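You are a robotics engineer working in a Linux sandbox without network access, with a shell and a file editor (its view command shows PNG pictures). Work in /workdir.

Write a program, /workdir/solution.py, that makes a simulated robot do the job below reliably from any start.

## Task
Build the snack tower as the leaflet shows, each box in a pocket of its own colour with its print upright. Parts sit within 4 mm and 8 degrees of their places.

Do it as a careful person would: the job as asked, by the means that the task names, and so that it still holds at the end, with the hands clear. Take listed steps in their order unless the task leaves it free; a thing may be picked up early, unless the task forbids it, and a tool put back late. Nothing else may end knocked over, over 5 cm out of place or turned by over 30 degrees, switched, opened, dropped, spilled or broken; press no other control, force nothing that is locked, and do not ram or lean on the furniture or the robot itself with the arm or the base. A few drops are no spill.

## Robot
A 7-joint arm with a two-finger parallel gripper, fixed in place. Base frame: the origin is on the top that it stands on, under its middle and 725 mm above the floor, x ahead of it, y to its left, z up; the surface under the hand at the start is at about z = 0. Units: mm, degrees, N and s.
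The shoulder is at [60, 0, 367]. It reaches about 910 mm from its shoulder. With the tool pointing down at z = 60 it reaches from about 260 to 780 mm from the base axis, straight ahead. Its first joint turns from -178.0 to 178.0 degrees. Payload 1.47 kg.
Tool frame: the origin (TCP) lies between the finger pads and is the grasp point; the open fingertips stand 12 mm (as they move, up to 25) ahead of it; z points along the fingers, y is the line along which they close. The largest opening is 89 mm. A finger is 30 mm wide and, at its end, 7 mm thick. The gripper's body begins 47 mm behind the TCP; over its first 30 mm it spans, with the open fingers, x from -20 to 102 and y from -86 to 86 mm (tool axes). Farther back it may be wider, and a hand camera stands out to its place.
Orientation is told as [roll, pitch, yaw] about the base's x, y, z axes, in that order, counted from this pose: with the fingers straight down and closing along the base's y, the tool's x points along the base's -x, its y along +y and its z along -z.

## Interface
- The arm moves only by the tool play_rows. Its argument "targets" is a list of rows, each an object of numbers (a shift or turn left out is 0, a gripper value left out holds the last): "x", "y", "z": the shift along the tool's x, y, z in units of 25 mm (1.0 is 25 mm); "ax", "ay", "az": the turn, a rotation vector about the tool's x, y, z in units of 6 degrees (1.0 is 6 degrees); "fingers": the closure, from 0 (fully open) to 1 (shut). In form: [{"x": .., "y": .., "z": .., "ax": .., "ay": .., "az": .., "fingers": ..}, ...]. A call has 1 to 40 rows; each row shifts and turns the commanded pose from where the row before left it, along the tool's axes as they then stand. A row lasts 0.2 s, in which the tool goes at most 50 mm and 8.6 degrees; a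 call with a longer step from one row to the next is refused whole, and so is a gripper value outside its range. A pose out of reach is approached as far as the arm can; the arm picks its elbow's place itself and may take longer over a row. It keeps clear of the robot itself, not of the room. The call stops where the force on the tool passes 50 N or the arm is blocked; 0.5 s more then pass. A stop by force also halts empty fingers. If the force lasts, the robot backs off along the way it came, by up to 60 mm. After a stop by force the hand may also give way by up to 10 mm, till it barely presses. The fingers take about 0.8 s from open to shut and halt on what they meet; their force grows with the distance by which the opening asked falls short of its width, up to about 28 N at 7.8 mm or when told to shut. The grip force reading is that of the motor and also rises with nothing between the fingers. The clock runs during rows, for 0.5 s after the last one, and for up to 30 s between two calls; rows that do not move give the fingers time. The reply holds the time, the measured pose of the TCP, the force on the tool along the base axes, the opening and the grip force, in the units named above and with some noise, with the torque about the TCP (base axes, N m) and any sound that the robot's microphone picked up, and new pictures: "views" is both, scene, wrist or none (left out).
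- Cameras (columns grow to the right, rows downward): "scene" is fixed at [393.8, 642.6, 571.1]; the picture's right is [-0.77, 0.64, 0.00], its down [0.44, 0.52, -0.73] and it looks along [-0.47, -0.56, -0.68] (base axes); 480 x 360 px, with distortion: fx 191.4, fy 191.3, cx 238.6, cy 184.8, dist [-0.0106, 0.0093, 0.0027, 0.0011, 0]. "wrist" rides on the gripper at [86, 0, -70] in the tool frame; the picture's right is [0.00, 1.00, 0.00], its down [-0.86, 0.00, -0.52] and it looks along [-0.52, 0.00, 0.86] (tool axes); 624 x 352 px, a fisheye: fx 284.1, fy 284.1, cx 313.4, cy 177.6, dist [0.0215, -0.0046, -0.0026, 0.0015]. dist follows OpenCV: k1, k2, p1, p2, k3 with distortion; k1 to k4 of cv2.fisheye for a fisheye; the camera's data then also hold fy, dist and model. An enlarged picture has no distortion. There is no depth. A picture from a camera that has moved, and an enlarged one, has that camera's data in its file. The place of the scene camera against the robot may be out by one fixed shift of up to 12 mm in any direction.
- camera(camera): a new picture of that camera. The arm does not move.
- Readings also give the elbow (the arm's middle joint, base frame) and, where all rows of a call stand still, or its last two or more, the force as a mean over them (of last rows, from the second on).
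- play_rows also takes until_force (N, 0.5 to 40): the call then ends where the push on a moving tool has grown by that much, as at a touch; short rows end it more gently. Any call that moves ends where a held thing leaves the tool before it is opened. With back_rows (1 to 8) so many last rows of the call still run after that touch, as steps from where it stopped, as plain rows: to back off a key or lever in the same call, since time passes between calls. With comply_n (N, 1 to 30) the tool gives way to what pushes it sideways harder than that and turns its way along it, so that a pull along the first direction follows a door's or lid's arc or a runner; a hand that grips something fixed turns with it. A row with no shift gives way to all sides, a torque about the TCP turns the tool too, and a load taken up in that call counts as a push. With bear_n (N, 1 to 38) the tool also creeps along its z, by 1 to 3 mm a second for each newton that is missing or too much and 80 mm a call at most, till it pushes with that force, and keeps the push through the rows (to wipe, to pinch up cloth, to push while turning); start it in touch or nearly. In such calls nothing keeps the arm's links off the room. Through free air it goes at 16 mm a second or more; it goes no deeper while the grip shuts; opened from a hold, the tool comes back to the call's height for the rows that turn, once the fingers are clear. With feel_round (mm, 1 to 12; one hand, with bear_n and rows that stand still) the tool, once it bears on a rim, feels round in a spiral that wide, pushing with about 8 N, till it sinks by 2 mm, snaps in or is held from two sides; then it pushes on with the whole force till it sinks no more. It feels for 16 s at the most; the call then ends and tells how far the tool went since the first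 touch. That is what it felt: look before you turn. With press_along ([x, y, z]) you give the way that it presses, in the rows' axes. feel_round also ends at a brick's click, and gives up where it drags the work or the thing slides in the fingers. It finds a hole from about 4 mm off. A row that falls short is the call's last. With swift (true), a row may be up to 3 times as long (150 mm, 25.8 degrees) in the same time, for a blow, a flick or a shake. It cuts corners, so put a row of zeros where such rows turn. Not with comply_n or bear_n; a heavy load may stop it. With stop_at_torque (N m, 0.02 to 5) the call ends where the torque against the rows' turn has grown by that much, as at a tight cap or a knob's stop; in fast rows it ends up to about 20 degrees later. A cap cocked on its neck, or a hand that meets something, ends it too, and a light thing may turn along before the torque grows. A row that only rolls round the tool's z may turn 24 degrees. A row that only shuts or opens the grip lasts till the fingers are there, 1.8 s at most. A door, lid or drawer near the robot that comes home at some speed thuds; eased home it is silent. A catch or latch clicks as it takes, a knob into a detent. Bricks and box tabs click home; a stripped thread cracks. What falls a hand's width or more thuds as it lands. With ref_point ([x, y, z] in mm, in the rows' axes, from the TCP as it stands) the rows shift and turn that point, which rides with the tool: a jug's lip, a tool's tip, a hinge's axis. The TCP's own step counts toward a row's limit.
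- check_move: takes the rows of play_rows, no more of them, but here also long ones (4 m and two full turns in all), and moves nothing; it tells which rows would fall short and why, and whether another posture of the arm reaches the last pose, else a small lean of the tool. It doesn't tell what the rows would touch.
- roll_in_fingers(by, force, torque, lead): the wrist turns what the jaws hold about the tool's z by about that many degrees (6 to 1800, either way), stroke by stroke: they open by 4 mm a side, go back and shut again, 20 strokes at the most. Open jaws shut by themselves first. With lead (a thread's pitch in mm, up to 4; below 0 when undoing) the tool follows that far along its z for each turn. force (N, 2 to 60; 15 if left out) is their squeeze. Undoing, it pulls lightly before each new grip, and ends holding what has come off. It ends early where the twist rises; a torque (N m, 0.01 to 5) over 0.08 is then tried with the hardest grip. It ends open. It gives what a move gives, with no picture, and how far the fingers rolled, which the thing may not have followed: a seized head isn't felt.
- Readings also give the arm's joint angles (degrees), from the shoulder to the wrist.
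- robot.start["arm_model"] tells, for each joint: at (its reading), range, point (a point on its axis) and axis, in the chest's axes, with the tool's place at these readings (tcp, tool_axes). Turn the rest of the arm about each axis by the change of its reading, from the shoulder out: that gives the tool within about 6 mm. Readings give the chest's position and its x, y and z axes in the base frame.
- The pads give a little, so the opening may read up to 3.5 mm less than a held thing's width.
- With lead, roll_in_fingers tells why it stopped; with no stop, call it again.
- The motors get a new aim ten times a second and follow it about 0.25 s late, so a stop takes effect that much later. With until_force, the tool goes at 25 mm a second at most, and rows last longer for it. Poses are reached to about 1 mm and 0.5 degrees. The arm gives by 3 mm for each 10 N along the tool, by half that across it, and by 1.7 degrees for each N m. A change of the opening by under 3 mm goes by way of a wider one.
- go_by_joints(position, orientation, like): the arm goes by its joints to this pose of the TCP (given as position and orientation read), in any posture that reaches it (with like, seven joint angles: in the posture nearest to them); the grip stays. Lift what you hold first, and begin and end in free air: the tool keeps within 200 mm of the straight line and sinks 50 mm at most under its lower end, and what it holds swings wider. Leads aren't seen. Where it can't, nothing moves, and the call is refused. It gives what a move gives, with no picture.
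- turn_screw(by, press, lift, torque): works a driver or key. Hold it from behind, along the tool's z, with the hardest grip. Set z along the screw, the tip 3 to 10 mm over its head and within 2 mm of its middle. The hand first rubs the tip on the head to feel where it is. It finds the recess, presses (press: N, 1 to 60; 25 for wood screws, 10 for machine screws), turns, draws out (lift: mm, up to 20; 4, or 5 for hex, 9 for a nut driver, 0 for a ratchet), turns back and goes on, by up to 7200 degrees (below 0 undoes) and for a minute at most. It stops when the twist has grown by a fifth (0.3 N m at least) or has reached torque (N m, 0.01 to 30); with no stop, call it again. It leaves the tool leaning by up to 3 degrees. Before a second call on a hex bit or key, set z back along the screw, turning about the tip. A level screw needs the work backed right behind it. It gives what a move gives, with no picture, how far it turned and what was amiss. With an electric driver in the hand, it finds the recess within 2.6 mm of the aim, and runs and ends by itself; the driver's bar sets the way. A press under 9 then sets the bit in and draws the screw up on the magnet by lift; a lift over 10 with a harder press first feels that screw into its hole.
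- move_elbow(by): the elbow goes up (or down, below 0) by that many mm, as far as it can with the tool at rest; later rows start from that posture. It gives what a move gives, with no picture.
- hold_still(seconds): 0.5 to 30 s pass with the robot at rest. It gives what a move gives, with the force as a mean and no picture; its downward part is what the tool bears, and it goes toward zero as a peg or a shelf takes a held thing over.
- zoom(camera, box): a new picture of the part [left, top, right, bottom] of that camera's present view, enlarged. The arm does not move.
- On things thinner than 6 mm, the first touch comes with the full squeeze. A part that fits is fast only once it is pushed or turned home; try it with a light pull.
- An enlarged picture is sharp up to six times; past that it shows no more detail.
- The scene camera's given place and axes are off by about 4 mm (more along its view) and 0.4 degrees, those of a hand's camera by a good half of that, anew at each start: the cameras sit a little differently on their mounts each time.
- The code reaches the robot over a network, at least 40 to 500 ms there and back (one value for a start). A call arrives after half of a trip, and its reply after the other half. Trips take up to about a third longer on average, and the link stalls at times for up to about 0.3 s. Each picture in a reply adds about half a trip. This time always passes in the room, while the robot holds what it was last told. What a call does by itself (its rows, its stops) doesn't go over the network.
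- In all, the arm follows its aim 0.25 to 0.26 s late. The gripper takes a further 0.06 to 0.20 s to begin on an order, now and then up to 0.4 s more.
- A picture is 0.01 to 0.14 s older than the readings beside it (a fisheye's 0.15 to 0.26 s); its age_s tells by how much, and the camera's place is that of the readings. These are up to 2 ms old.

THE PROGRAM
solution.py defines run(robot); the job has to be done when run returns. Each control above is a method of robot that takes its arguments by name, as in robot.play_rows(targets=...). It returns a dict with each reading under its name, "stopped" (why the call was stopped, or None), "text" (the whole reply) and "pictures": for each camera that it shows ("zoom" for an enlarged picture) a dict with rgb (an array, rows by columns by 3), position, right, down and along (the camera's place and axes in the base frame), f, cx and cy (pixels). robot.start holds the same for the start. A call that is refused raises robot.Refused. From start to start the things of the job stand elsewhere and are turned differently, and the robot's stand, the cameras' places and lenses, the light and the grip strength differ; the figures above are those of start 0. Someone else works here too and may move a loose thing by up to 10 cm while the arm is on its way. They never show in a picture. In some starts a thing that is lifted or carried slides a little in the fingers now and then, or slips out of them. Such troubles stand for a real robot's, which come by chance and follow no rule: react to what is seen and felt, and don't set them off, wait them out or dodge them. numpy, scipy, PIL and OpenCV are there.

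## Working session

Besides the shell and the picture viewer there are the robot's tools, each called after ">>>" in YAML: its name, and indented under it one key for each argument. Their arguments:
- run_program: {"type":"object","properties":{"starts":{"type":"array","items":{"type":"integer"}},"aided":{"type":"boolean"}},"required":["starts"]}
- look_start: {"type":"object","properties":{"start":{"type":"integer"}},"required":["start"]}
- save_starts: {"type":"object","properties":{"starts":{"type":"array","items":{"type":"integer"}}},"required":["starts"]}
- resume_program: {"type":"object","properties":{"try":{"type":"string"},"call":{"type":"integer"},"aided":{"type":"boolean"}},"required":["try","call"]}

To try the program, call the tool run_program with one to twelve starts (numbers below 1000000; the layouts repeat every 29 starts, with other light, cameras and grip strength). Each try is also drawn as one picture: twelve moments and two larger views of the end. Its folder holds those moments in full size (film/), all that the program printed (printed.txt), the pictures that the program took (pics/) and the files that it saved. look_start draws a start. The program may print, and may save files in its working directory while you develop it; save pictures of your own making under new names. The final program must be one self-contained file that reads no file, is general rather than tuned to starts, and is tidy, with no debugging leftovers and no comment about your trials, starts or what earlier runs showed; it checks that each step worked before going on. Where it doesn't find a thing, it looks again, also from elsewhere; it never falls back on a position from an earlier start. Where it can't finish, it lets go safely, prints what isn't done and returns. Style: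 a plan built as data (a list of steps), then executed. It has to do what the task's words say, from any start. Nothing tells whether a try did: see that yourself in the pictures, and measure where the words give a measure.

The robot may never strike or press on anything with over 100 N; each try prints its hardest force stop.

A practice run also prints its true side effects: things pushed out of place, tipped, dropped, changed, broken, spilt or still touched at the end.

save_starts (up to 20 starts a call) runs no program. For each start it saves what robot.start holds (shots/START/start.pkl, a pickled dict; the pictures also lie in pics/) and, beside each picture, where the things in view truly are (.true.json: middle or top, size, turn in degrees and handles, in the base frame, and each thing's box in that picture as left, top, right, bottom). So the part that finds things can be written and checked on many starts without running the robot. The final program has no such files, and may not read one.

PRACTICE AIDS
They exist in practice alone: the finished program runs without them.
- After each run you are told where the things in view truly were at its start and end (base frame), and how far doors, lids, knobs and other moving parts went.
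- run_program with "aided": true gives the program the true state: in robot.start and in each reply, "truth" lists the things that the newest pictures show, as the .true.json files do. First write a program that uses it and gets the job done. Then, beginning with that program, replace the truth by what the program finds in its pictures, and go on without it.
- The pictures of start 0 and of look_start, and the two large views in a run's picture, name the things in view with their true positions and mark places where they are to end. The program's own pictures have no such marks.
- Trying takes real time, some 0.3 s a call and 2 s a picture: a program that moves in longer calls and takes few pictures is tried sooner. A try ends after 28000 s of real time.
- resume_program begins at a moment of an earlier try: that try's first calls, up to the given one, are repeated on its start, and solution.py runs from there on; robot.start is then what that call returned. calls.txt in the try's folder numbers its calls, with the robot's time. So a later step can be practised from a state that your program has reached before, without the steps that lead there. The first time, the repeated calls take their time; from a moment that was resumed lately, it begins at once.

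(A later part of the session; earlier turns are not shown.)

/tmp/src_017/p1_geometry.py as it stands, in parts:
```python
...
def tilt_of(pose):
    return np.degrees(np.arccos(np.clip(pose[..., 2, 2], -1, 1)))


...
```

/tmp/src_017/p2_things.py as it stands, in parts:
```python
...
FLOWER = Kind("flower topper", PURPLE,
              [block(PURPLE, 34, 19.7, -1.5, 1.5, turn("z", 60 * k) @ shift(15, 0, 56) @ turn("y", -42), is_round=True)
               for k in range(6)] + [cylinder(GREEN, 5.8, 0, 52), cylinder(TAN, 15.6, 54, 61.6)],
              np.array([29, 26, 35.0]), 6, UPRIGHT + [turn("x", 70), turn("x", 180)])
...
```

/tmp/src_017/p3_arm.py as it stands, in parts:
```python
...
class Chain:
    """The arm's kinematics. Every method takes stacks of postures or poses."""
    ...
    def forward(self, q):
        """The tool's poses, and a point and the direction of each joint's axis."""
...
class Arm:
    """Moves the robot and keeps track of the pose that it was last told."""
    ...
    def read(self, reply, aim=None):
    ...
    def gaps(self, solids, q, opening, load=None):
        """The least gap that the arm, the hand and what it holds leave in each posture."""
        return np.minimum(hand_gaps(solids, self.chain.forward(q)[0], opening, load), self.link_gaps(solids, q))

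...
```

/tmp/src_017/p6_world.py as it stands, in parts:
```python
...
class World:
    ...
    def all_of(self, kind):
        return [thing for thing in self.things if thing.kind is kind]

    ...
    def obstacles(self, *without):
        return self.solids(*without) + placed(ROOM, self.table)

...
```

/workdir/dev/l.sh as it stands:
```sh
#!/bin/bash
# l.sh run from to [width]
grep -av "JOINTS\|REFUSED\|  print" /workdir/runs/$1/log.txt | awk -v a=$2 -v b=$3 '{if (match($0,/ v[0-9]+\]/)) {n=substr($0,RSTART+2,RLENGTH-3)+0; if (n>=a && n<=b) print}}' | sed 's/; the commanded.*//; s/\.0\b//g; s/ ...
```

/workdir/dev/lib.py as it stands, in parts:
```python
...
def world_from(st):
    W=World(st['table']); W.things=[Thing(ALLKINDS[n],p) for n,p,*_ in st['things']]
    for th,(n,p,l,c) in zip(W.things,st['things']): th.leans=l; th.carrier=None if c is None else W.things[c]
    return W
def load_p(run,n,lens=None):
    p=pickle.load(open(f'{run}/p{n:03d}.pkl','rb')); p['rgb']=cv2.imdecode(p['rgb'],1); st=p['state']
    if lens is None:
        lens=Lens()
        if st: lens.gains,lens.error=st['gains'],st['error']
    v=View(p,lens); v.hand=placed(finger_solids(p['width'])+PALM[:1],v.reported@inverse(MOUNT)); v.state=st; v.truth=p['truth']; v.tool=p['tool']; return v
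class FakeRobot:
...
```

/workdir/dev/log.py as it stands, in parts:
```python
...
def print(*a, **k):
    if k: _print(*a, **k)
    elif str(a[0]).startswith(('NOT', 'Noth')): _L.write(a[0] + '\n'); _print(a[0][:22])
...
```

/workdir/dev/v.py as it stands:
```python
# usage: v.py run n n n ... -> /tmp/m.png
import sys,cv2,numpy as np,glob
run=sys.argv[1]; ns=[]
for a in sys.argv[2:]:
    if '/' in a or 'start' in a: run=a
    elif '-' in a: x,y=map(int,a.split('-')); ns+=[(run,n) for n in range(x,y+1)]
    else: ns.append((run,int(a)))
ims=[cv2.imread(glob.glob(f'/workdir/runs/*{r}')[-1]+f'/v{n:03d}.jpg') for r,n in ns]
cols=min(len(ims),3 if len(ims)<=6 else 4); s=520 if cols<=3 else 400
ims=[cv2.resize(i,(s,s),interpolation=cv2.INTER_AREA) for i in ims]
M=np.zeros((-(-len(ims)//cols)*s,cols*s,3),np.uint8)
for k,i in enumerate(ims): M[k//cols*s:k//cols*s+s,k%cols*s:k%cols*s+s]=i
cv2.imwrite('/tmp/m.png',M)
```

View /tmp/m1.png

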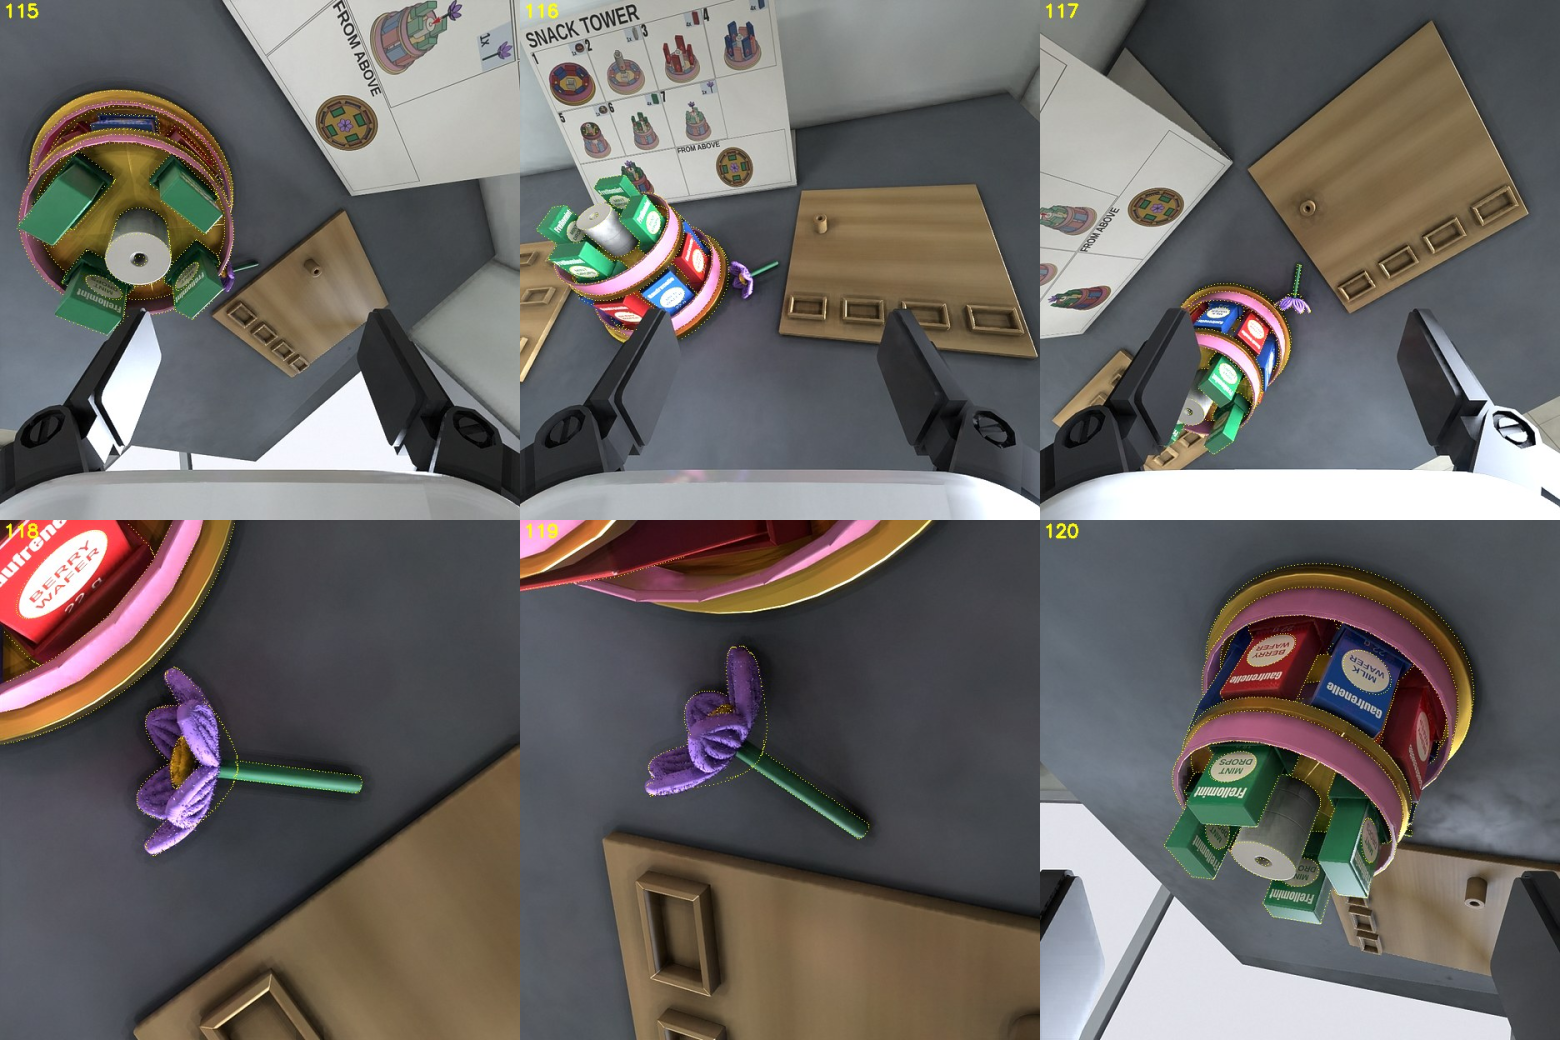

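View /tmp/m2.png

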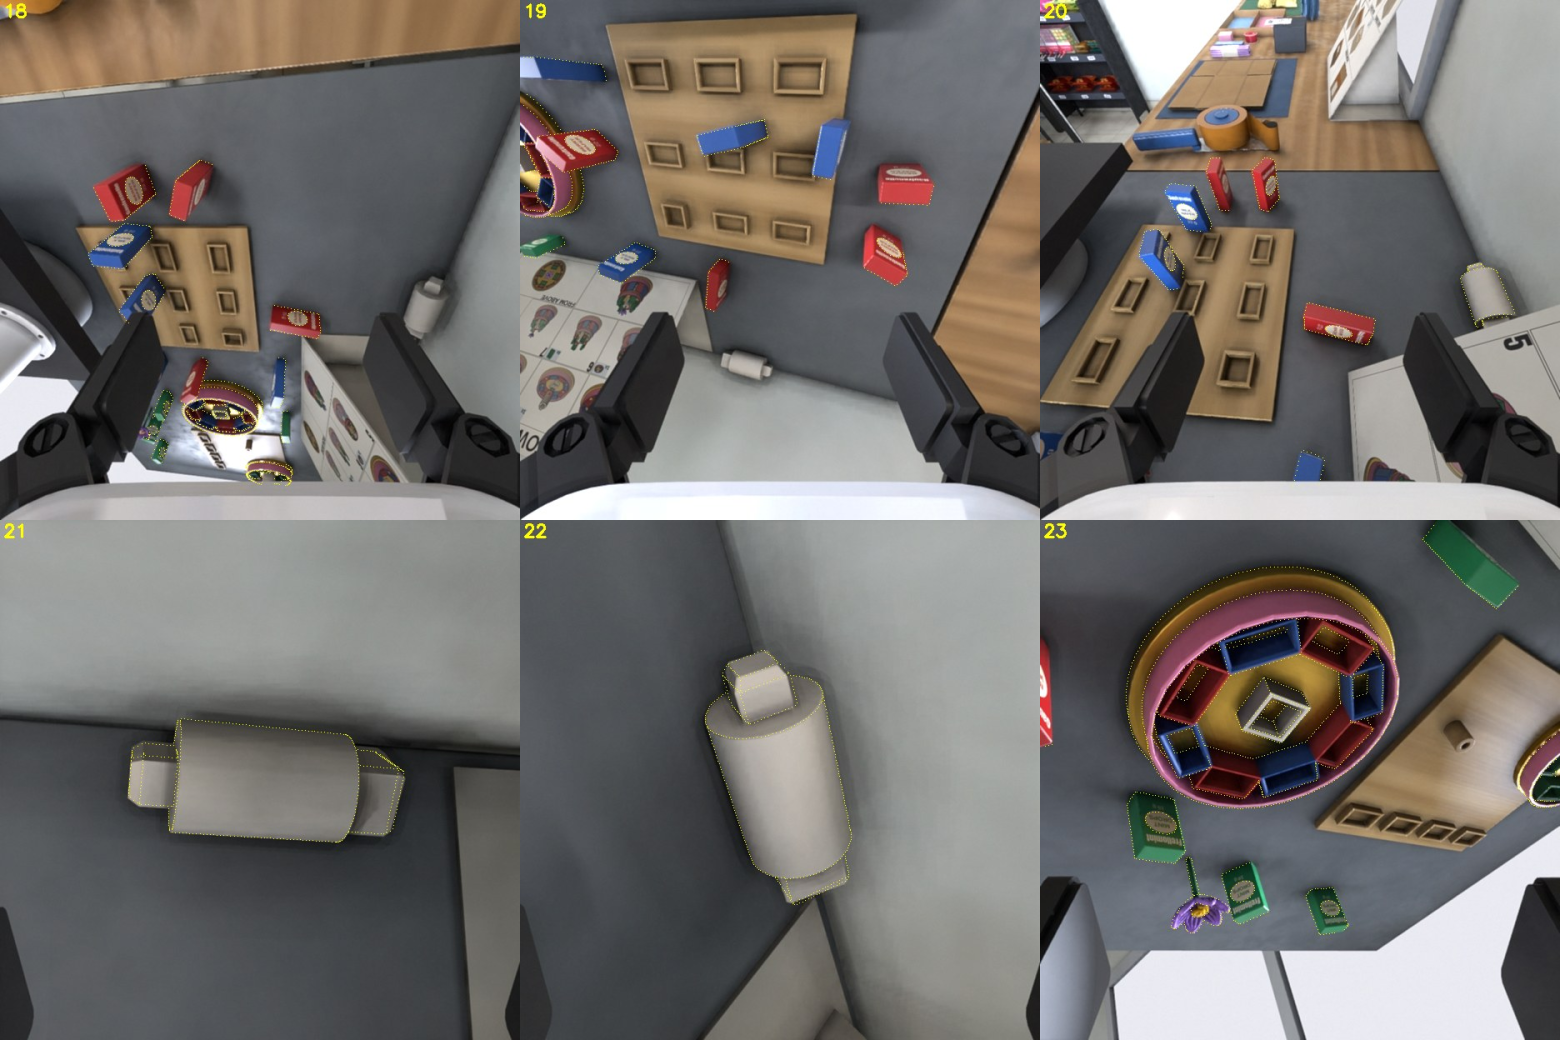

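```bash
cd /workdir && dev/l.sh 017_start59 20 23 | cut -c1-200; echo; dev/l.sh 017_start59 39 53 | cut -c1-170; echo; dev/l.sh 017_start59 114 124 | cut -c1-170
```

```text
[v20]   track tower [274, -349, 19]t0 False [0.73, 1426] moved [0, 0]  ERR[-0.1, -1.1, -0] tilt0/0 yaw0.5
[v20]   track tower [274, -349, 19]t0 True [0.73, 1426] moved [0.4, 0]  ERR[-0.1, -1.5, -0] tilt0/0 yaw0.5
[v20] discover centre post centre[268, -219, 21]t90 [0.6, 11947.16, 1] 3.7s
[v21]   track centre[268, -219, 21]t90 True [0.78, 149] moved [0.1, 0.1]  ERR[-0.1, -0.7, 0] tilt90/90 yaw0.5
[v22]   track centre[268, -219, 21]t90 True [0.78, 179] moved [0.1, 0.1]  ERR[-0.3, -0.6, 0] tilt90/90 yaw0.5
[v22] PLAN centre[268, -219, 21]t90 cost 4.1 w42 lean 45/45 to [274, -349, 12] t0 0.6s
[v22] TROUBLE the arm fell short

[v39]   track red wa[406, -101, 48]t0 True [1, 96] moved [0.2, 0.5]  ERR[0.5, -0.4, 0.3] tilt0/0 yaw-0.2
[v39] PLAN red wa[406, -101, 48]t0 cost 0.3 w18 lean 0/0 to [207, -361, 12] t0 0.4s
[v40]   track red wa[406, -102, 48]t0 True [0.99, 82] moved [0.7, 0.3]  ERR[-0.1, -0.9, 0.3] tilt0/0 yaw0.1
[v41]   hold [0.51, 49] d [0.3, -0.1, 0.1] [-0.7, 0.8, -0.2] w 17.8  ERR[0.6, -0.6, -0.2] tilt1.3/1 yaw-0.5
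[v41]   track tower [275, -348, 19]t0 True [0.93, 400] moved [0.7, 0.1]  ERR[0.9, -0.4, 0] tilt0.1/0 yaw-0.2
[v41]   carrier [0.95, 304] d [0.1, 0]  ERR[0.8, -0.4, 0] tilt0.1/0 yaw-0.2
[v42]   hold [0.46, 43] d [-0, -0.3, 0.2] [-0, 0.2, -0.7] w 17.8  ERR[0.9, -0.7, -0.4] tilt0.5/0 yaw0.7
[v42]   track tower [275, -349, 19]t0 True [0.94, 372] moved [0.2, 0.1]  ERR[1.1, -0.5, 0] tilt0/0 yaw-0.1
[v42]   carrier [0.97, 275] d [0.1, 0]  ERR[1, -0.5, 0] tilt0/0 yaw-0.1
[v42]   lower short 0.2 off [0.8, 0.7] F [-0.2, 0.4, 1]
[v43]   track tower [275, -349, 19]t0 True [0.92, 419] moved [0, 0.1]  ERR[1.1, -0.6, 0] tilt0/0 yaw-0.2
[v43]   carrier [0.95, 297] d [0.1, 0]  ERR[1, -0.6, 0] tilt0/0 yaw-0.2
[v43]   track red wa[208, -361, 52]t1 True [0.98, 44] moved [0.8, 1.2]  ERR[0.3, -1.1, -0] tilt1/0 yaw-0
[v44]   track red wa[237, -110, 48]t0 True [1, 130] moved [0.2, 0.2]  ERR[0, -0.6, 0.3] tilt0/0 yaw0
[v44] PLAN red wa[237, -110, 48]t0 cost 1.4 w18 lean 30/30 to [262, -282, 12] t0 0.5s
[v45]   track red wa[238, -109, 48]t0 True [0.78, 87] moved [1.3, 1.3]  ERR[0.7, 0.5, 0.3] tilt0/0 yaw1.4
[v46]   hold [0.75, 47] d [16.9, 0.5, 26.9] [-0.4, -0.2, 2] w 17.6  ERR[-10.8, -2.8, -3.9] tilt1.4/4 yaw-1.5
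[v46]   track tower [275, -348, 19]t0 True [0.88, 287] moved [0.8, 0.1]  ERR[1, 0.2, 0] tilt0/0 yaw-0.1
[v46]   carrier [0.9, 183] d [0.1, 0.1]  ERR[0.9, 0.2, 0] tilt0/0 yaw-0.2
[v47]   hold [0.63, 60] d [0.7, 0.4, -0.7] [0.3, 0.1, 0.1] w 17.6  ERR[-9.6, -2.3, -3.5] tilt0.1/4 yaw-1.7
[v47]   track tower [275, -348, 19]t0 True [0.9, 291] moved [0.2, 0.1]  ERR[0.9, 0.3, 0] tilt0/0 yaw-0.2
[v47]   carrier [0.93, 182] d [0.1, 0.1]  ERR[0.8, 0.3, 0] tilt0.1/0 yaw-0.2
[v47]   lower short 18.4 off [0.7, 0.5] F [0.6, 0.8, 0.7]
[v47]   lower short 19.8 off [0.6, 1.3] F [0.9, -0.2, -0.1]
[v47]   lower short 18.5 off [2.1, 0.3] F [-0.1, 0.6, -0.1]
[v47]   lower short 18.3 off [1.2, 0.8] F [-0.2, -0.3, -0.4]
[v47]   lower short 18.3 off [-0.7, -0.2] F [-0.4, -0.1, 0.3]
[v47]   lower short 18.3 off [-0.8, -2.5] F [-0.6, 0.6, 0]
[v48]   hold [0.58, 72] d [0.6, -0.1, -0.7] [-0, 0.3, -0.6] w 17.6  ERR[-9.1, -2.1, -3] tilt0.5/4 yaw-0.9
[v48]   track tower [275, -348, 19]t0 True [0.89, 289] moved [0.1, 0.1]  ERR[0.8, 0.3, 0] tilt0.1/0 yaw-0.1
[v48]   carrier [0.92, 180] d [0.1, 0.1]  ERR[0.7, 0.3, 0] tilt0.1/0 yaw-0.2
[v48]   lower short 18.8 off [0.7, 0.1] F [-0.6, 0.4, 0.1]
[v48]   lower short 18.6 off [-0.7, 0.1] F [-0.8, 1, 1]
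[v48]   lower short 18.8 off [-0.8, 0.5] F [0.2, -0.8, 1.2]
[v48]   lower short 18.7 off [-0.6, -2] F [-1.1, -0.2, 1.3]
[v48]   lower short 18.8 off [0.2, -1] F [-0.6, 0.6, 0.8]
[v48]   lower short 18.7 off [-1.4, -0.5] F [-0.1, -0.3, 1.3]
[v48]   lower short 18.7 off [-0.5, -1.7] F [-0.1, 0, -0.1]
[v48]   lower short 18.7 off [-0.8, -2.3] F [-0.4, 1.2, 0.4]
[v48]   lower short 18.8 off [0.2, 0.8] F [-0.7, -0.3, 0.8]
[v48]   lower short 18.5 off [-2.1, 0.5] F [-0.2, -0.6, 1.2]
[v48]   lower short 20.4 off [-1.7, 2.5] F [0, 0.5, 1.1]
[v49]   hold [0.59, 73] d [0.5, -0.4, -0.5] [0.2, 0.4, -1.3] w 17.6  ERR[-8.4, -1.9, -2.7] tilt1.1/4 yaw0
[v49]   track tower [275, -348, 19]t0 True [0.88, 283] moved [0.2, 0.1]  ERR[1, 0.4, 0] tilt0.1/0 yaw-0.2
[v49]   carrier [0.91, 177] d [0.1, 0.1]  ERR[0.9, 0.3, 0] tilt0.1/0 yaw-0.2
[v49]   lower short 19.1 off [-0.1, 0.4] F [0.2, 1.5, 0.2]
[v49]   lower short 18.8 off [0.1, 1.5] F [-0.4, -0.1, 0.6]
[v49]   lower short 18.9 off [-1.2, 0.4] F [0.9, -0.5, 0.2]
[v49]   lower short 19.9 off [0.6, -1.6] F [0.4, 0.2, 0.4]
[v49]   lower short 19 off [0.9, 0.6] F [-0.3, 0, 0.5]
[v49]   lower short 19 off [1.9, 0.9] F [-0.5, 0.8, 0.1]
[v49]   lower short 19.1 off [0.2, 1.5] F [1.2, -1.2, 1.6]
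[v49]   lower short 18.9 off [0.6, -1.1] F [1, -0.1, 1]
[v49]   lower short 19.3 off [2.7, -0.9] F [-0.1, 0.7, 1]
[v49]   lower short 19.1 off [2.3, 0.3] F [-0.6, 0.3, 0.3]
[v49]   lower short 19.3 off [2.4, 1.6] F [-0.3, -0.3, -0.5]
[v49]   lower short 18.9 off [0.6, 1.5] F [0.9, -0.4, 1.2]
[v49]   lower short 18.7 off [-2.4, -0.5] F [0.3, -0.4, 0.3]
[v49]   lower short 18.9 off [-0.6, -1.2] F [-0.4, 0.6, -0.3]
[v49]   lower short 18.8 off [-2.6, -0.4] F [-0.7, 0.1, 0.5]
[v49]   lower short 18.8 off [-2.1, 0.8] F [-0.6, -0.4, 0.3]
[v49]   lower short 19 off [-1.8, -2] F [0, -0.6, 0.2]
[v49]   lower short 19 off [-0.6, -2.2] F [0, 1, 0.1]
[v49]   lower short 19.2 off [0.6, -1.4] F [0, 0.1, 0.1]
[v49]   lower short 20.6 off [2.2, -2.4] F [0.4, 0.1, 0.2]
[v49]   lower short 20.8 off [-1.3, 2.9] F [0, -0.5, -0.2]
[v49] TROUBLE the red wafer box doesn't go in
[v50]   hold [0.83, 94] d [6.2, -0.6, 6.7] [-0.4, 1.7, -0.6] w 17.6  ERR[-0.3, 7.3, -11.1] tilt1.7/3 yaw0.8
[v51]   hold [0.71, 93] d [-0.1, 0.1, -2.9] [0.4, 1.2, 0.5] w 17.6  ERR[0.5, 5.8, -8.4] tilt1.1/1 yaw0.3
[v51]   lower short -8.3 off [1, -0.9] F [0, -0.7, 1.2]

[v114]   track green [147, -540, 18]t90 True [1, 130] moved [0, 0.1]  ERR[-0.2, -0.2, -0] tilt90/90 yaw44.6
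[v115]   track green [147, -540, 18]t90 True [0.99, 116] moved [0.1, 0.3]  ERR[-0.3, -0, -0] tilt90/90 yaw10.9
[v115] PLAN green [147, -540, 18]t90 cost 14.7 w18 lean 0/0 to [-39, -510, 18] t90 16.0s
[v115]   SOUND heard: thud, thud, thud
[v116]   track green [144, -533, 18]t90 True [0.99, 64] moved [2.2, 16.1]  ERR[1.2, 0.5, -0] tilt90/90 yaw49.8
[v116] TROUBLE the green mint box has shifted
[v119]   track tower [274, -348, 19]t0 True [0.87, 1585] moved [0.7, 0.8]  ERR[-0.4, -1, 0.2] tilt0.1/0 yaw-0.4
[v120]   track green [144, -534, 18]t90 True [1, 115] moved [0, 0]  ERR[0.9, -0.4, -0] tilt90/90 yaw73.3
[v121]   track green [144, -534, 18]t90 True [0.99, 146] moved [0.2, 0.2]  ERR[0.6, -0.3, -0] tilt90/90 yaw74
[v121] PLAN green [144, -534, 18]t90 cost 14.9 w18 lean 15/15 to [-20, -507, 18] t90 15.3s
[v122]   track green [143, -534, 18]t90 True [1, 51] moved [0.6, 0.4]  ERR[0.2, -0.5, -0] tilt90/90 yaw73.6
[v123]   hold [0.32, 54] d [-0.2, 0.5, -1.4] [0.6, -0.1, -0.3] w 17.7  ERR[-0.4, -0.5, -0.3] tilt90.3/90 yaw-23.1
[v123]   touch [0.3, 0.2, 0.8] [-22.4, -504.7, 70.4]
[v123] TROUBLE lining up: stopped in row 2: the force on the tool changed by as much as was asked
[v124]   hold [0.34, 54] d [-0.2, -0.6, 0.6] [-0.8, -0, -0.1] w 17.7  ERR[0, -0.3, -1.2] tilt89.9/89 yaw-30.5
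[v124]   touch [0.8, 0.2, 1.5] [-22.5, -503.9, 69.4]
[v124] forget green [-34, -483, 49]t90
```

```bash
cd /workdir && dev/l.sh 017_start57 42 66 | grep -v 'track tower' | cut -c1-170; echo; dev/l.sh 017_start65 86 93 | cut -c1-170
```

```text
[v42]   track red wa[330, 460, 48]t0 True [0.98, 96] moved [2.1, 0.4]  ERR[-0.2, 1.4, 0.2] tilt0/0 yaw0.2
[v42] TROUBLE-INJECT red wafer box 1 [246, 94, 62]
[v42] TROUBLE injected
[v42]   STOP go_by_joints the held thing left the tool
[v42] forget red wa[209, 205, 93]t11
[v45] discover red wafer box red wa[193, 174, 15]t90L [0.9, 6050.05, 0.89] 2.3s
[v46]   track red wa[193, 174, 15]t90L True [1, 90] moved [0.2, 0.3]  ERR[0.3, 0.3, -0] tilt89.6/90 yaw0.2
[v47]   track red wa[194, 174, 15]t89L True [1, 110] moved [0.4, 0.7]  ERR[1.2, 0.3, 0.1] tilt89.4/90 yaw-0.2
[v47] PLAN red wa[194, 174, 15]t89L cost 16.7 w40 lean 45/47 to [-34, 446, 0] t0 11.1s
[v48]   track red wa[193, 174, 15]t89L True [1, 76] moved [1.2, 0.6]  ERR[-0.1, -0.3, 0.2] tilt89.4/90 yaw0.2
[v48] forget red wa[193, 174, 15]t89L
[v48] TROUBLE the red wafer box wasn't gripped well
[v51] discover red wafer box red wa[195, 170, 9]t90 [0.94, 7651.08, 0.94] 2.2s
[v52]   track red wa[195, 170, 9]t90 True [1, 118] moved [0.1, 0]  ERR[-0.3, -0.3, 0] tilt90/90 yaw-0.3
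[v53]   track red wa[195, 170, 9]t90 True [1, 96] moved [0.2, 0.1]  ERR[-0.1, -0.5, 0] tilt90/90 yaw-0.2
[v53] PLAN red wa[195, 170, 9]t90 cost 16 w40 lean 30/60 to [-34, 446, 0] t0 12.1s
[v54]   track red wa[195, 171, 9]t90 True [0.95, 103] moved [1.7, 0.4]  ERR[0.2, 1.4, 0] tilt90/90 yaw-0.6
[v54] forget red wa[195, 171, 9]t90
[v54] TROUBLE the red wafer box wasn't gripped well
[v57] discover red wafer box red wa[189, 167, 9]t90 [0.91, 7869.62, 0.92] 2.2s
[v58]   track red wa[189, 166, 9]t90 True [1, 118] moved [0.1, 0]  ERR[0, 0.3, 0] tilt90/90 yaw0.4
[v59]   track red wa[189, 166, 9]t90 True [1, 81] moved [0.2, 0.1]  ERR[-0.1, 0.5, -0] tilt90/90 yaw0.6
[v59] PLAN red wa[189, 166, 9]t90 cost 18.8 w40 lean 31/59 to [-34, 446, 0] t0 12.7s
[v60]   track red wa[189, 168, 9]t90 True [0.96, 98] moved [1.6, 0.6]  ERR[0.4, 2.2, 0] tilt90/90 yaw-0
[v60]   STOP play_rows stopped in row 3: the held thing left the tool
[v60] TROUBLE lifting: stopped in row 3: the held thing left the tool
[v60] forget red wa[171, 164, 68]t90
[v63] discover red wafer box red wa[189, 161, 9]t90 [0.94, 6736.06, 0.9] 2.2s
[v64]   track red wa[189, 161, 9]t90 True [1, 118] moved [0.1, 0]  ERR[0.1, -0.3, 0] tilt90/90 yaw0.4
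[v65]   track red wa[189, 161, 9]t90 True [1, 76] moved [0.3, 0.1]  ERR[-0.4, -0.1, 0] tilt90/90 yaw0.5
[v65] PLAN red wa[189, 161, 9]t90 cost 20 w80 lean 15/15 to [457, 381, 9] t90 12.6s
[v66]   track red wa[190, 162, 9]t90 True [1, 124] moved [1.8, 0.1]  ERR[1.3, 0.7, 0] tilt90/90 yaw0.4

[v86]   track green [679, -14, 9]t90 True [0.96, 131] moved [0.2, 0.1]  ERR[0.2, 0.9, 0] tilt90/90 yaw-0.3
[v87]   track green [679, -14, 9]t90 True [0.99, 149] moved [0.3, 0.2]  ERR[-0, 1.1, -0] tilt90/90 yaw-0.3
[v87] PLAN green [679, -14, 9]t90 cost 16.5 w36 lean 27/63 to [439, -13, 104] t0 11.1s
[v88]   track green [680, -14, 9]t90 True [1, 103] moved [0.9, 0.2]  ERR[0.8, 0.7, 0] tilt90/90 yaw-0.5
[v88] forget green [680, -14, 9]t90
[v88] TROUBLE the green mint box wasn't gripped well
[v91]   track tower [475, 21, 19]t0 True [0.81, 1427] moved [1.3, 0.5]  ERR[0, 0.3, 0.1] tilt0.1/0 yaw-0.8
[v91] discover green mint box green [691, -14, 9]t90 [0.9, 4450.15, 0.92] 1.9s
[v92]   track green [690, -14, 9]t90 True [0.99, 131] moved [0.1, 0]  ERR[0.1, 0.4, 0] tilt90/90 yaw0.3
[v93]   track green [690, -14, 9]t90 True [1, 122] moved [0.2, 0]  ERR[-0, 0.1, -0] tilt90/90 yaw0.4
[v93] PLAN green [690, -14, 9]t90 cost 17.6 w56 lean 0/0 to [461, -348, 9] t90 11.6s
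```

```bash
cd /workdir && python3 dev/v.py 017_start59 45-47 50-51 115-116 122-124 125 127; dev/l.sh 017_start59 124 136 | cut -c1-170; tail -n +1 runs/017_start59/calls.txt | awk '$0 ~ /go_by|play_rows|zoom/' | sed -n '905,945p' | cut -c1-220
```

```text
[v124]   hold [0.34, 54] d [-0.2, -0.6, 0.6] [-0.8, -0, -0.1] w 17.7  ERR[0, -0.3, -1.2] tilt89.9/89 yaw-30.5
[v124]   touch [0.8, 0.2, 1.5] [-22.5, -503.9, 69.4]
[v124] forget green [-34, -483, 49]t90
[v127]   track tower [274, -348, 19]t0 True [0.75, 751] moved [0.7, 0]  ERR[0.2, -0.8, 0.2] tilt0.1/0 yaw-0.3
[v127] forget flower[114, -555, 35]t0
[v127] discover green mint box green [-57, -511, 9]t90 [0.86, 4703.38, 0.92] 1.7s
[v127] discover flower topper flower[13, -477, 15]t70 [0.68, 3704.6, 0.8] 2.7s
[v128]   track green [-57, -511, 9]t90 True [1, 131] moved [0.1, 0]  ERR[-0, 0.1, 0] tilt90/90 yaw-0.2
[v129]   track green [-57, -511, 9]t90 True [1, 149] moved [0.3, 0.1]  ERR[-0.1, 0.5, -0] tilt90/90 yaw0.1
[v129] PLAN green [-57, -511, 9]t90 cost 7.9 w36 lean 45/45 to [265, -297, 104] t0 1.0s
[v130]   track green [-57, -511, 9]t90 True [1, 113] moved [0.5, 0.2]  ERR[0.1, 0.1, -0] tilt90/90 yaw-0.2
[v131]   hold [1, 107] d [-0.6, 0.1, 0.6] [0.2, 1, -0.2] w 35.8  ERR[0.2, -1.1, -0.9] tilt0.3/1 yaw0.1
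[v131]   track tower [273, -348, 19]t0 True [0.85, 403] moved [1, 0.1]  ERR[-0.7, -0.7, 0.2] tilt0.1/0 yaw-0.3
[v131]   carrier [0.88, 206] d [0.1, 1]  ERR[-0.6, -0.2, 0.1] tilt0.1/0 yaw-0.3
[v132]   hold [1, 107] d [0.7, 0.1, -0] [0.4, 0.9, 0.4] w 35.8  ERR[0.6, -1.3, -0.9] tilt0.8/1 yaw-0.9
[v132]   track tower [273, -348, 19]t0 True [0.82, 391] moved [0.3, 0.1]  ERR[-0.5, -0.6, 0.1] tilt0.1/0 yaw-0.4
[v132]   carrier [0.83, 189] d [0.2, 0.9]  ERR[-0.3, 0.1, 0.1] tilt0.1/0 yaw-0.3
[v132]   lower short -1.9 off [-0.9, 0.8] F [-0.3, 0.2, 1.5]
[v133]   track tower [273, -348, 19]t0 True [0.82, 467] moved [0.4, 0.1]  ERR[-0.9, -0.7, 0.2] tilt0.2/0 yaw-0.4
[v133]   carrier [0.85, 182] d [0.2, 0.5]  ERR[-0.7, 1, 0.2] tilt0.2/0 yaw0.1
[v133]   track green [264, -297, 132]t1 True [1, 71] moved [1.2, 0.5]  ERR[-0.5, -0.3, -0.2] tilt0.6/0 yaw0.5
[v134]   track flower[13, -477, 15]t70 True [0.76, 158] moved [0.1, 0.1]  ERR[-0.2, -0.6, 0.7] tilt70/70 yaw-29.8
[v135]   track flower[13, -476, 15]t70 True [0.8, 126] moved [0.3, 0.2]  ERR[0.1, -0.4, 0.7] tilt70/70 yaw-29.4
[v135] PLAN flower[13, -476, 15]t70 cost 2.9 w58 lean 40/30 to [273, -347, 132] t0 0.2s
[v136]   track flower[13, -476, 15]t70 True [0.83, 167] moved [0.2, 0.6]  ERR[0.1, -0.4, 0.7] tilt70/70 yaw30
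[v136] TROUBLE-INJECT flower topper 0.66 [78, -496, 112]
[v136] TROUBLE injected
[v136] forget flower[67, -498, 173]t19
905 1365.7 s go_by_joints
906 1366.3 s zoom
907 1369.5 s go_by_joints
908 1370.1 s zoom
909 1377.3 s go_by_joints
910 1377.9 s zoom
911 1381.4 s go_by_joints
912 1382.0 s zoom
913 1399.5 s play_rows
914 1405.7 s go_by_joints
915 1406.4 s zoom
916 1407.4 s play_rows
917 1408.2 s play_rows
918 1409.1 s play_rows
919 1412.9 s play_rows
920 1413.8 s play_rows
921 1415.0 s play_rows
922 1417.3 s play_rows
923 1419.2 s go_by_joints
924 1420.4 s go_by_joints
925 1421.3 s go_by_joints
926 1422.0 s zoom
927 1423.2 s play_rows
928 1424.4 s play_rows
929 1425.5 s play_rows
930 1426.5 s go_by_joints
931 1427.2 s zoom
932 1428.2 s play_rows
933 1429.4 s play_rows
934 1430.4 s play_rows
935 1431.7 s play_rows
936 1433.4 s play_rows
937 1434.9 s play_rows
938 1437.2 s go_by_joints
939 1438.4 s go_by_joints
940 1439.0 s zoom
941 1441.8 s go_by_joints
942 1442.4 s zoom
943 1445.5 s go_by_joints
944 1446.1 s zoom
945 1458.5 s go_by_joints
```

View /tmp/m.png

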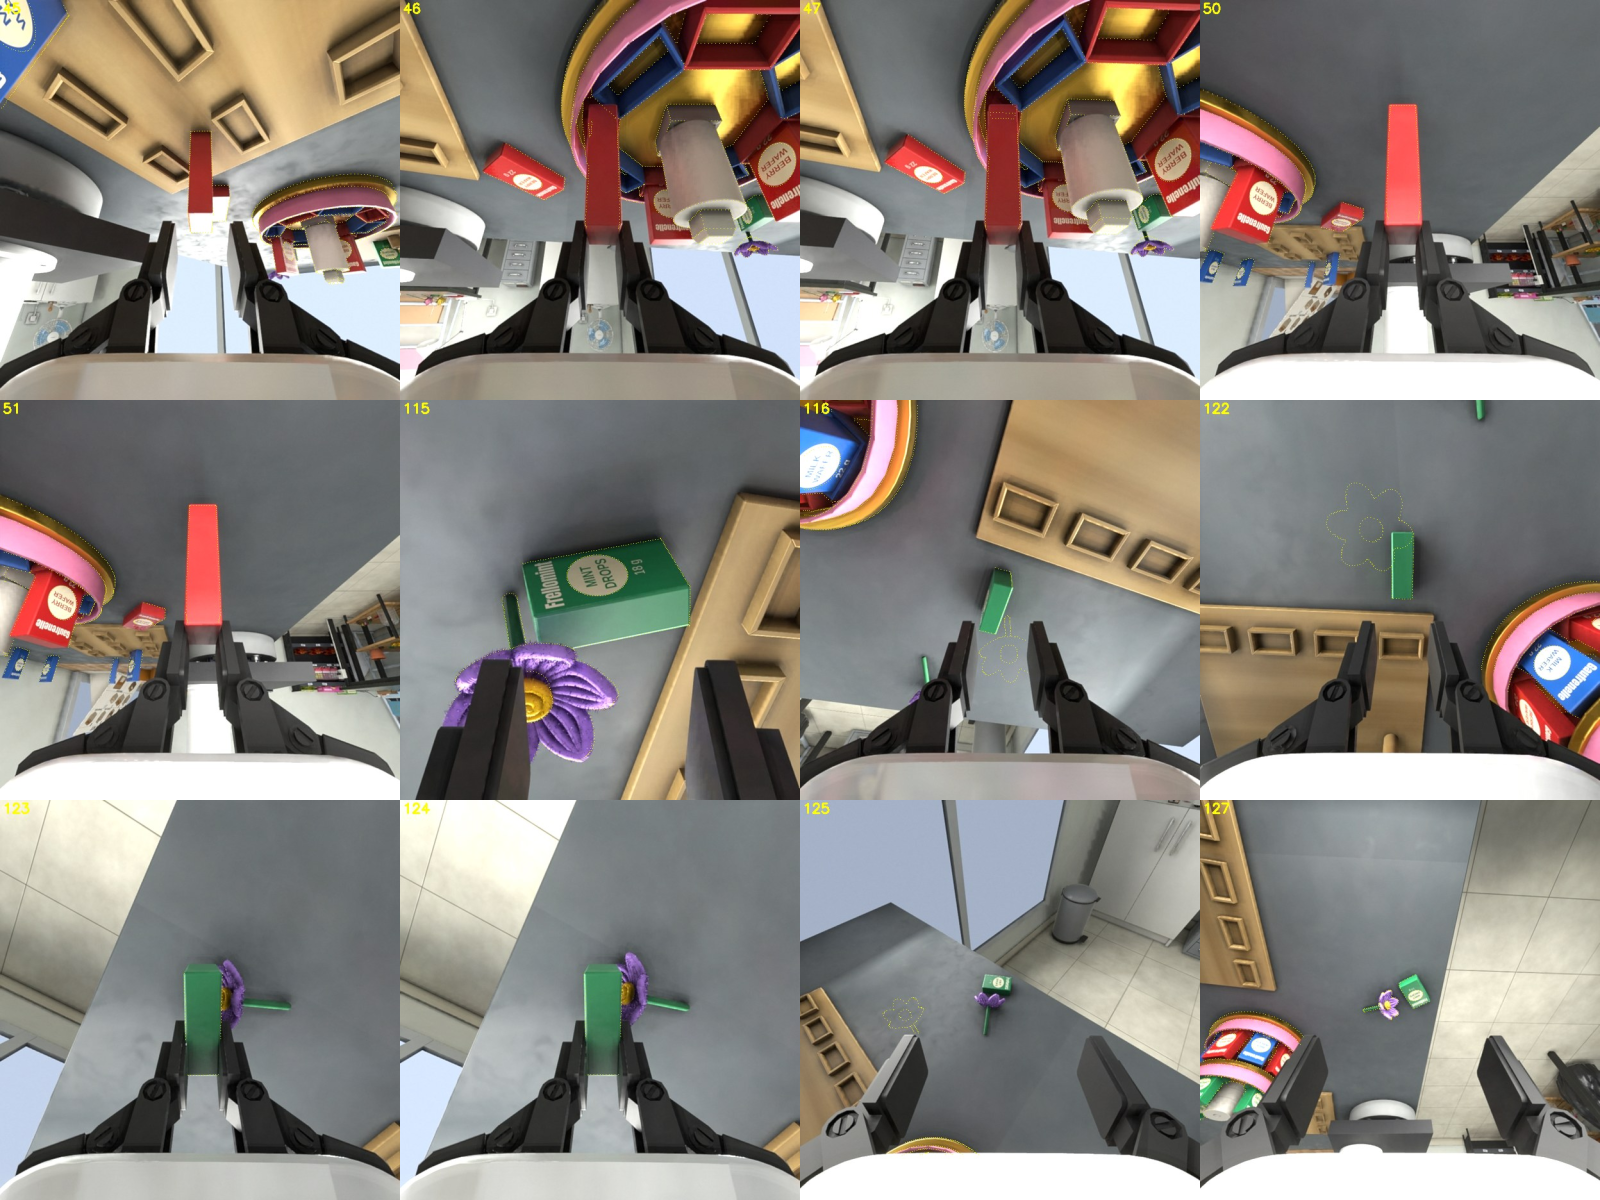

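```bash
cd /workdir && cat > /tmp/t.py <<'E'
exec(open('/workdir/dev/lib.py').read())
run='runs/017_start59'; a=load_p(run,115); b=load_p(run,116); W=world_from(b.state); arm=Arm(FakeRobot(59))
arm.chain=Chain(FakeRobot(59).start)
qa,qb=a.state['q'],b.state['q']; print(np.degrees(qa),np.degrees(qb),a.state['width'],b.state['width'])
P=np.linspace(qa,qb,21); T=arm.chain.forward(P)[0]; F=W.all_of(FLOWER)[0]; print(F.middle, a.tool[:3,3], b.tool[:3,3])
for q,t in zip(P,T): print(t[:3,3].round(0), round(180-float(tilt_of(t))), arm.gaps(F.solids,q[None],32.).round(1), arm.gaps(W.obstacles(),q[None],32.).round(1))
for v in (a,b): print([(t['name'],t['centre'],t['tilt']) for t in v.truth if 'flo' in t['name'] or 'green' in t['name']])
E
OMP_NUM_THREADS=1 python3 /tmp/t.py; grep -a "SOUND" runs/01[3-7]_start*/log.txt | wc -l; for d in runs/01[3-7]_start*; do grep -a -B1 -A2 SOUND $d/log.txt | awk -v d=$d '/PLAN/{p=$0} /SOUND/{ if (p!="") print d, p; p=""} !/PLAN/&&!/SOUND/{p=""}' | cut -c1-150; done
```

```text
[-83.9  21.4  -3.9 122.1  24.   37.  155.3] [-78.9  31.2  -0.2 110.4   0.5  38.4 -92.3] 31.7 31.7
[ 113.94 -554.5    35.  ] [ 112.1 -499.7  147.7] [ 164.6 -536.   123.2]
[ 112. -500.  148.] 13 [40.] [40.]
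[ 114. -502.  147.] 12 [40.] [40.]
[ 117. -504.  146.] 12 [39.6] [39.6]
[ 119. -505.  144.] 11 [37.9] [37.9]
[ 122. -507.  143.] 10 [36.6] [36.6]
[ 124. -509.  142.] 10 [35.] [35.]
[ 127. -511.  141.] 9 [33.5] [33.5]
[ 129. -512.  139.] 8 [32.2] [32.2]
[ 132. -514.  138.] 8 [30.6] [30.6]
[ 135. -516.  137.] 7 [29.4] [29.4]
[ 137. -518.  136.] 7 [28.4] [28.4]
[ 140. -520.  134.] 6 [27.7] [27.7]
[ 142. -521.  133.] 5 [26.8] [26.8]
[ 145. -523.  132.] 5 [26.2] [26.2]
[ 148. -525.  131.] 4 [26.7] [26.7]
[ 150. -527.  129.] 3 [26.3] [26.3]
[ 153. -529.  128.] 3 [25.2] [25.2]
[ 156. -531.  127.] 2 [24.6] [24.6]
[ 158. -532.  126.] 1 [23.7] [23.7]
[ 161. -534.  125.] 1 [23.] [23.]
[ 164. -536.  123.] 0 [22.1] [22.1]
[('green mint box', [283.0, -398.0, 132.0], 0), ('green mint box', [147.0, -540.0, 18.0], 90), ('green mint box', [324.0, -339.0, 132.0], 0), ('green mint box', [224.0, -355.0, 132.0], 0), ('flower topper', [114.0, -554.0, 35.0], 0)]
[('green mint box', [283.0, -398.0, 132.0], 0), ('green mint box', [143.0, -534.0, 18.0], 90), ('green mint box', [324.0, -339.0, 132.0], 0), ('green mint box', [224.0, -355.0, 132.0], 0), ('flower topper', [-3.0, -470.0, 14.0], 70)]
9
runs/015_start43 [667s v84] PLAN green [574.0, -460.0, 9.0]t90 cost 8.2 w36 lean 0/90 to [480.0, -114.0, 104.0] t0 8.0s
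runs/017_start59 [1328s v115] PLAN green [147.0, -540.0, 18.0]t90 cost 14.7 w18 lean 0/0 to [-39.0, -510.0, 18.0] t90 16.0sgrep: runs/013_start0/log.txt: No such file or directory
```

```bash
cd /workdir && dev/l.sh 015_start43 84 90 | cut -c1-170; grep -a "isn't where\|has shifted" runs/01[4-7]_start*/log.txt | cut -c1-120
```

```text
[v84]   track green [574, -460, 9]t90 True [1, 72] moved [0.2, 0]  ERR[0.6, -0.7, -0] tilt90/90 yaw0.4
[v84] PLAN green [574, -460, 9]t90 cost 8.2 w36 lean 0/90 to [480, -114, 104] t0 8.0s
[v84]   SOUND heard: thud, thud, thud
[v85]   track green [573, -459, 9]t90 True [1, 74] moved [0.4, 0.3]  ERR[0.3, -0.3, -0] tilt90/90 yaw0.1
[v86]   hold [0.94, 80] d [-0.2, 1, 1.3] [0.3, -1.7, 0.5] w 35.4  ERR[0.7, -0.3, 0] tilt1.9/0 yaw-0.2
[v86]   track tower [516, -150, 19]t0 True [0.85, 221] moved [0.5, 0.7]  ERR[1.2, 0.1, -0] tilt0.1/0 yaw-0.5
[v86]   carrier [0.91, 130] d [0.5, 0]  ERR[1.9, -0, -0] tilt0.1/0 yaw-0.5
[v87]   hold [0.99, 48] d [-0.4, -0.1, -0.6] [-0.1, 0.5, -0.2] w 35.4  ERR[1.5, -0.6, 0.5] tilt0.5/2 yaw-0.1
[v87]   track tower [516, -150, 19]t0 True [0.75, 106] moved [0.5, 0]  ERR[0.7, 0.1, -0] tilt0.1/0 yaw-0.5
[v87]   carrier [0.89, 68] d [0.2, 0]  ERR[1.1, 0.3, -0] tilt0.1/0 yaw-0.5
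[v87]   lower short 0.5 off [0.8, -0.7] F [-0.3, 0, 0.9]
[v88]   track tower [515, -150, 19]t0 True [0.87, 262] moved [0.6, 0.1]  ERR[0.5, -0.4, 0] tilt0.1/0 yaw-0.6
[v88]   carrier [0.88, 76] d [0.3, 0]  ERR[0.5, -0.2, 0] tilt0.1/0 yaw-0.6
[v88]   track green [481, -114, 132]t0 True [1, 50] moved [0.2, 0.2]  ERR[0.7, -0.8, -0] tilt0.2/0 yaw-0.8
[v89] forget flower[568, -555, 35]t0
[v89] TROUBLE the flower topper isn't where it was
runs/014_start11/log.txt:[180s v23] TROUBLE the centre post isn't where it was
runs/014_start11/log.txt:[259s v34] TROUBLE the centre post isn't where it was
runs/014_start11/log.txt:[336s v45] TROUBLE the centre post isn't where it was
runs/014_start23/log.txt:[1489s v171] TROUBLE the centre post isn't where it was
runs/014_start27/log.txt:[615s v70] TROUBLE the blue wafer box isn't where it was
runs/014_start5/log.txt:[259s v34] TROUBLE the red wafer box isn't where it was
runs/014_start9/log.txt:[453s v50] TROUBLE the red wafer box isn't where it was
runs/015_start38/log.txt:[344s v43] TROUBLE the red wafer box isn't where it was
runs/015_start42/log.txt:[338s v39] TROUBLE the red wafer box isn't where it was
runs/015_start43/log.txt:[727s v89] TROUBLE the flower topper isn't where it was
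runs/015_start47/log.txt:[103s v16] TROUBLE the centre post isn't where it was
runs/015_start53/log.txt:[413s v52] TROUBLE the red wafer box has shifted
runs/015_start53/log.txt:[432s v55] TROUBLE the red wafer box isn't where it was
runs/016_start30/log.txt:[898s v108] TROUBLE the flower topper isn't where it was
runs/016_start31/log.txt:[782s v93] TROUBLE the green mint box isn't where it was
runs/016_start33/log.txt:[916s v107] TROUBLE the green mint box isn't where it was
runs/016_start33/log.txt:[1001s v119] TROUBLE the green mint box isn't where it was
runs/016_start36/log.txt:[1029s v117] TROUBLE the green mint box has shifted
runs/016_start36/log.txt:[1131s v128] TROUBLE the green mint box isn't where it was
runs/016_start36/log.txt:[1158s v133] TROUBLE the green mint box has shifted
runs/016_start36/log.txt:[1166s v135] TROUBLE the green mint box isn't where it was
runs/016_start36/log.txt:[1197s v141] TROUBLE the green mint box isn't where it was
runs/016_start36/log.txt:[1279s v153] TROUBLE the green mint box isn't where it was
runs/016_start36/log.txt:[1368s v164] TROUBLE the green mint box isn't where it was
runs/016_start40/log.txt:[1328s v128] TROUBLE the green mint box isn't where it was
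runs/016_start45/log.txt:[260s v33] TROUBLE the red wafer box isn't where it was
runs/016_start48/log.txt:[393s v50] TROUBLE the red wafer box isn't where it was
runs/017_start59/log.txt:[1355s v116] TROUBLE the green mint box has shifted
runs/017_start60/log.txt:[912s v103] TROUBLE the green mint box isn't where it was
```

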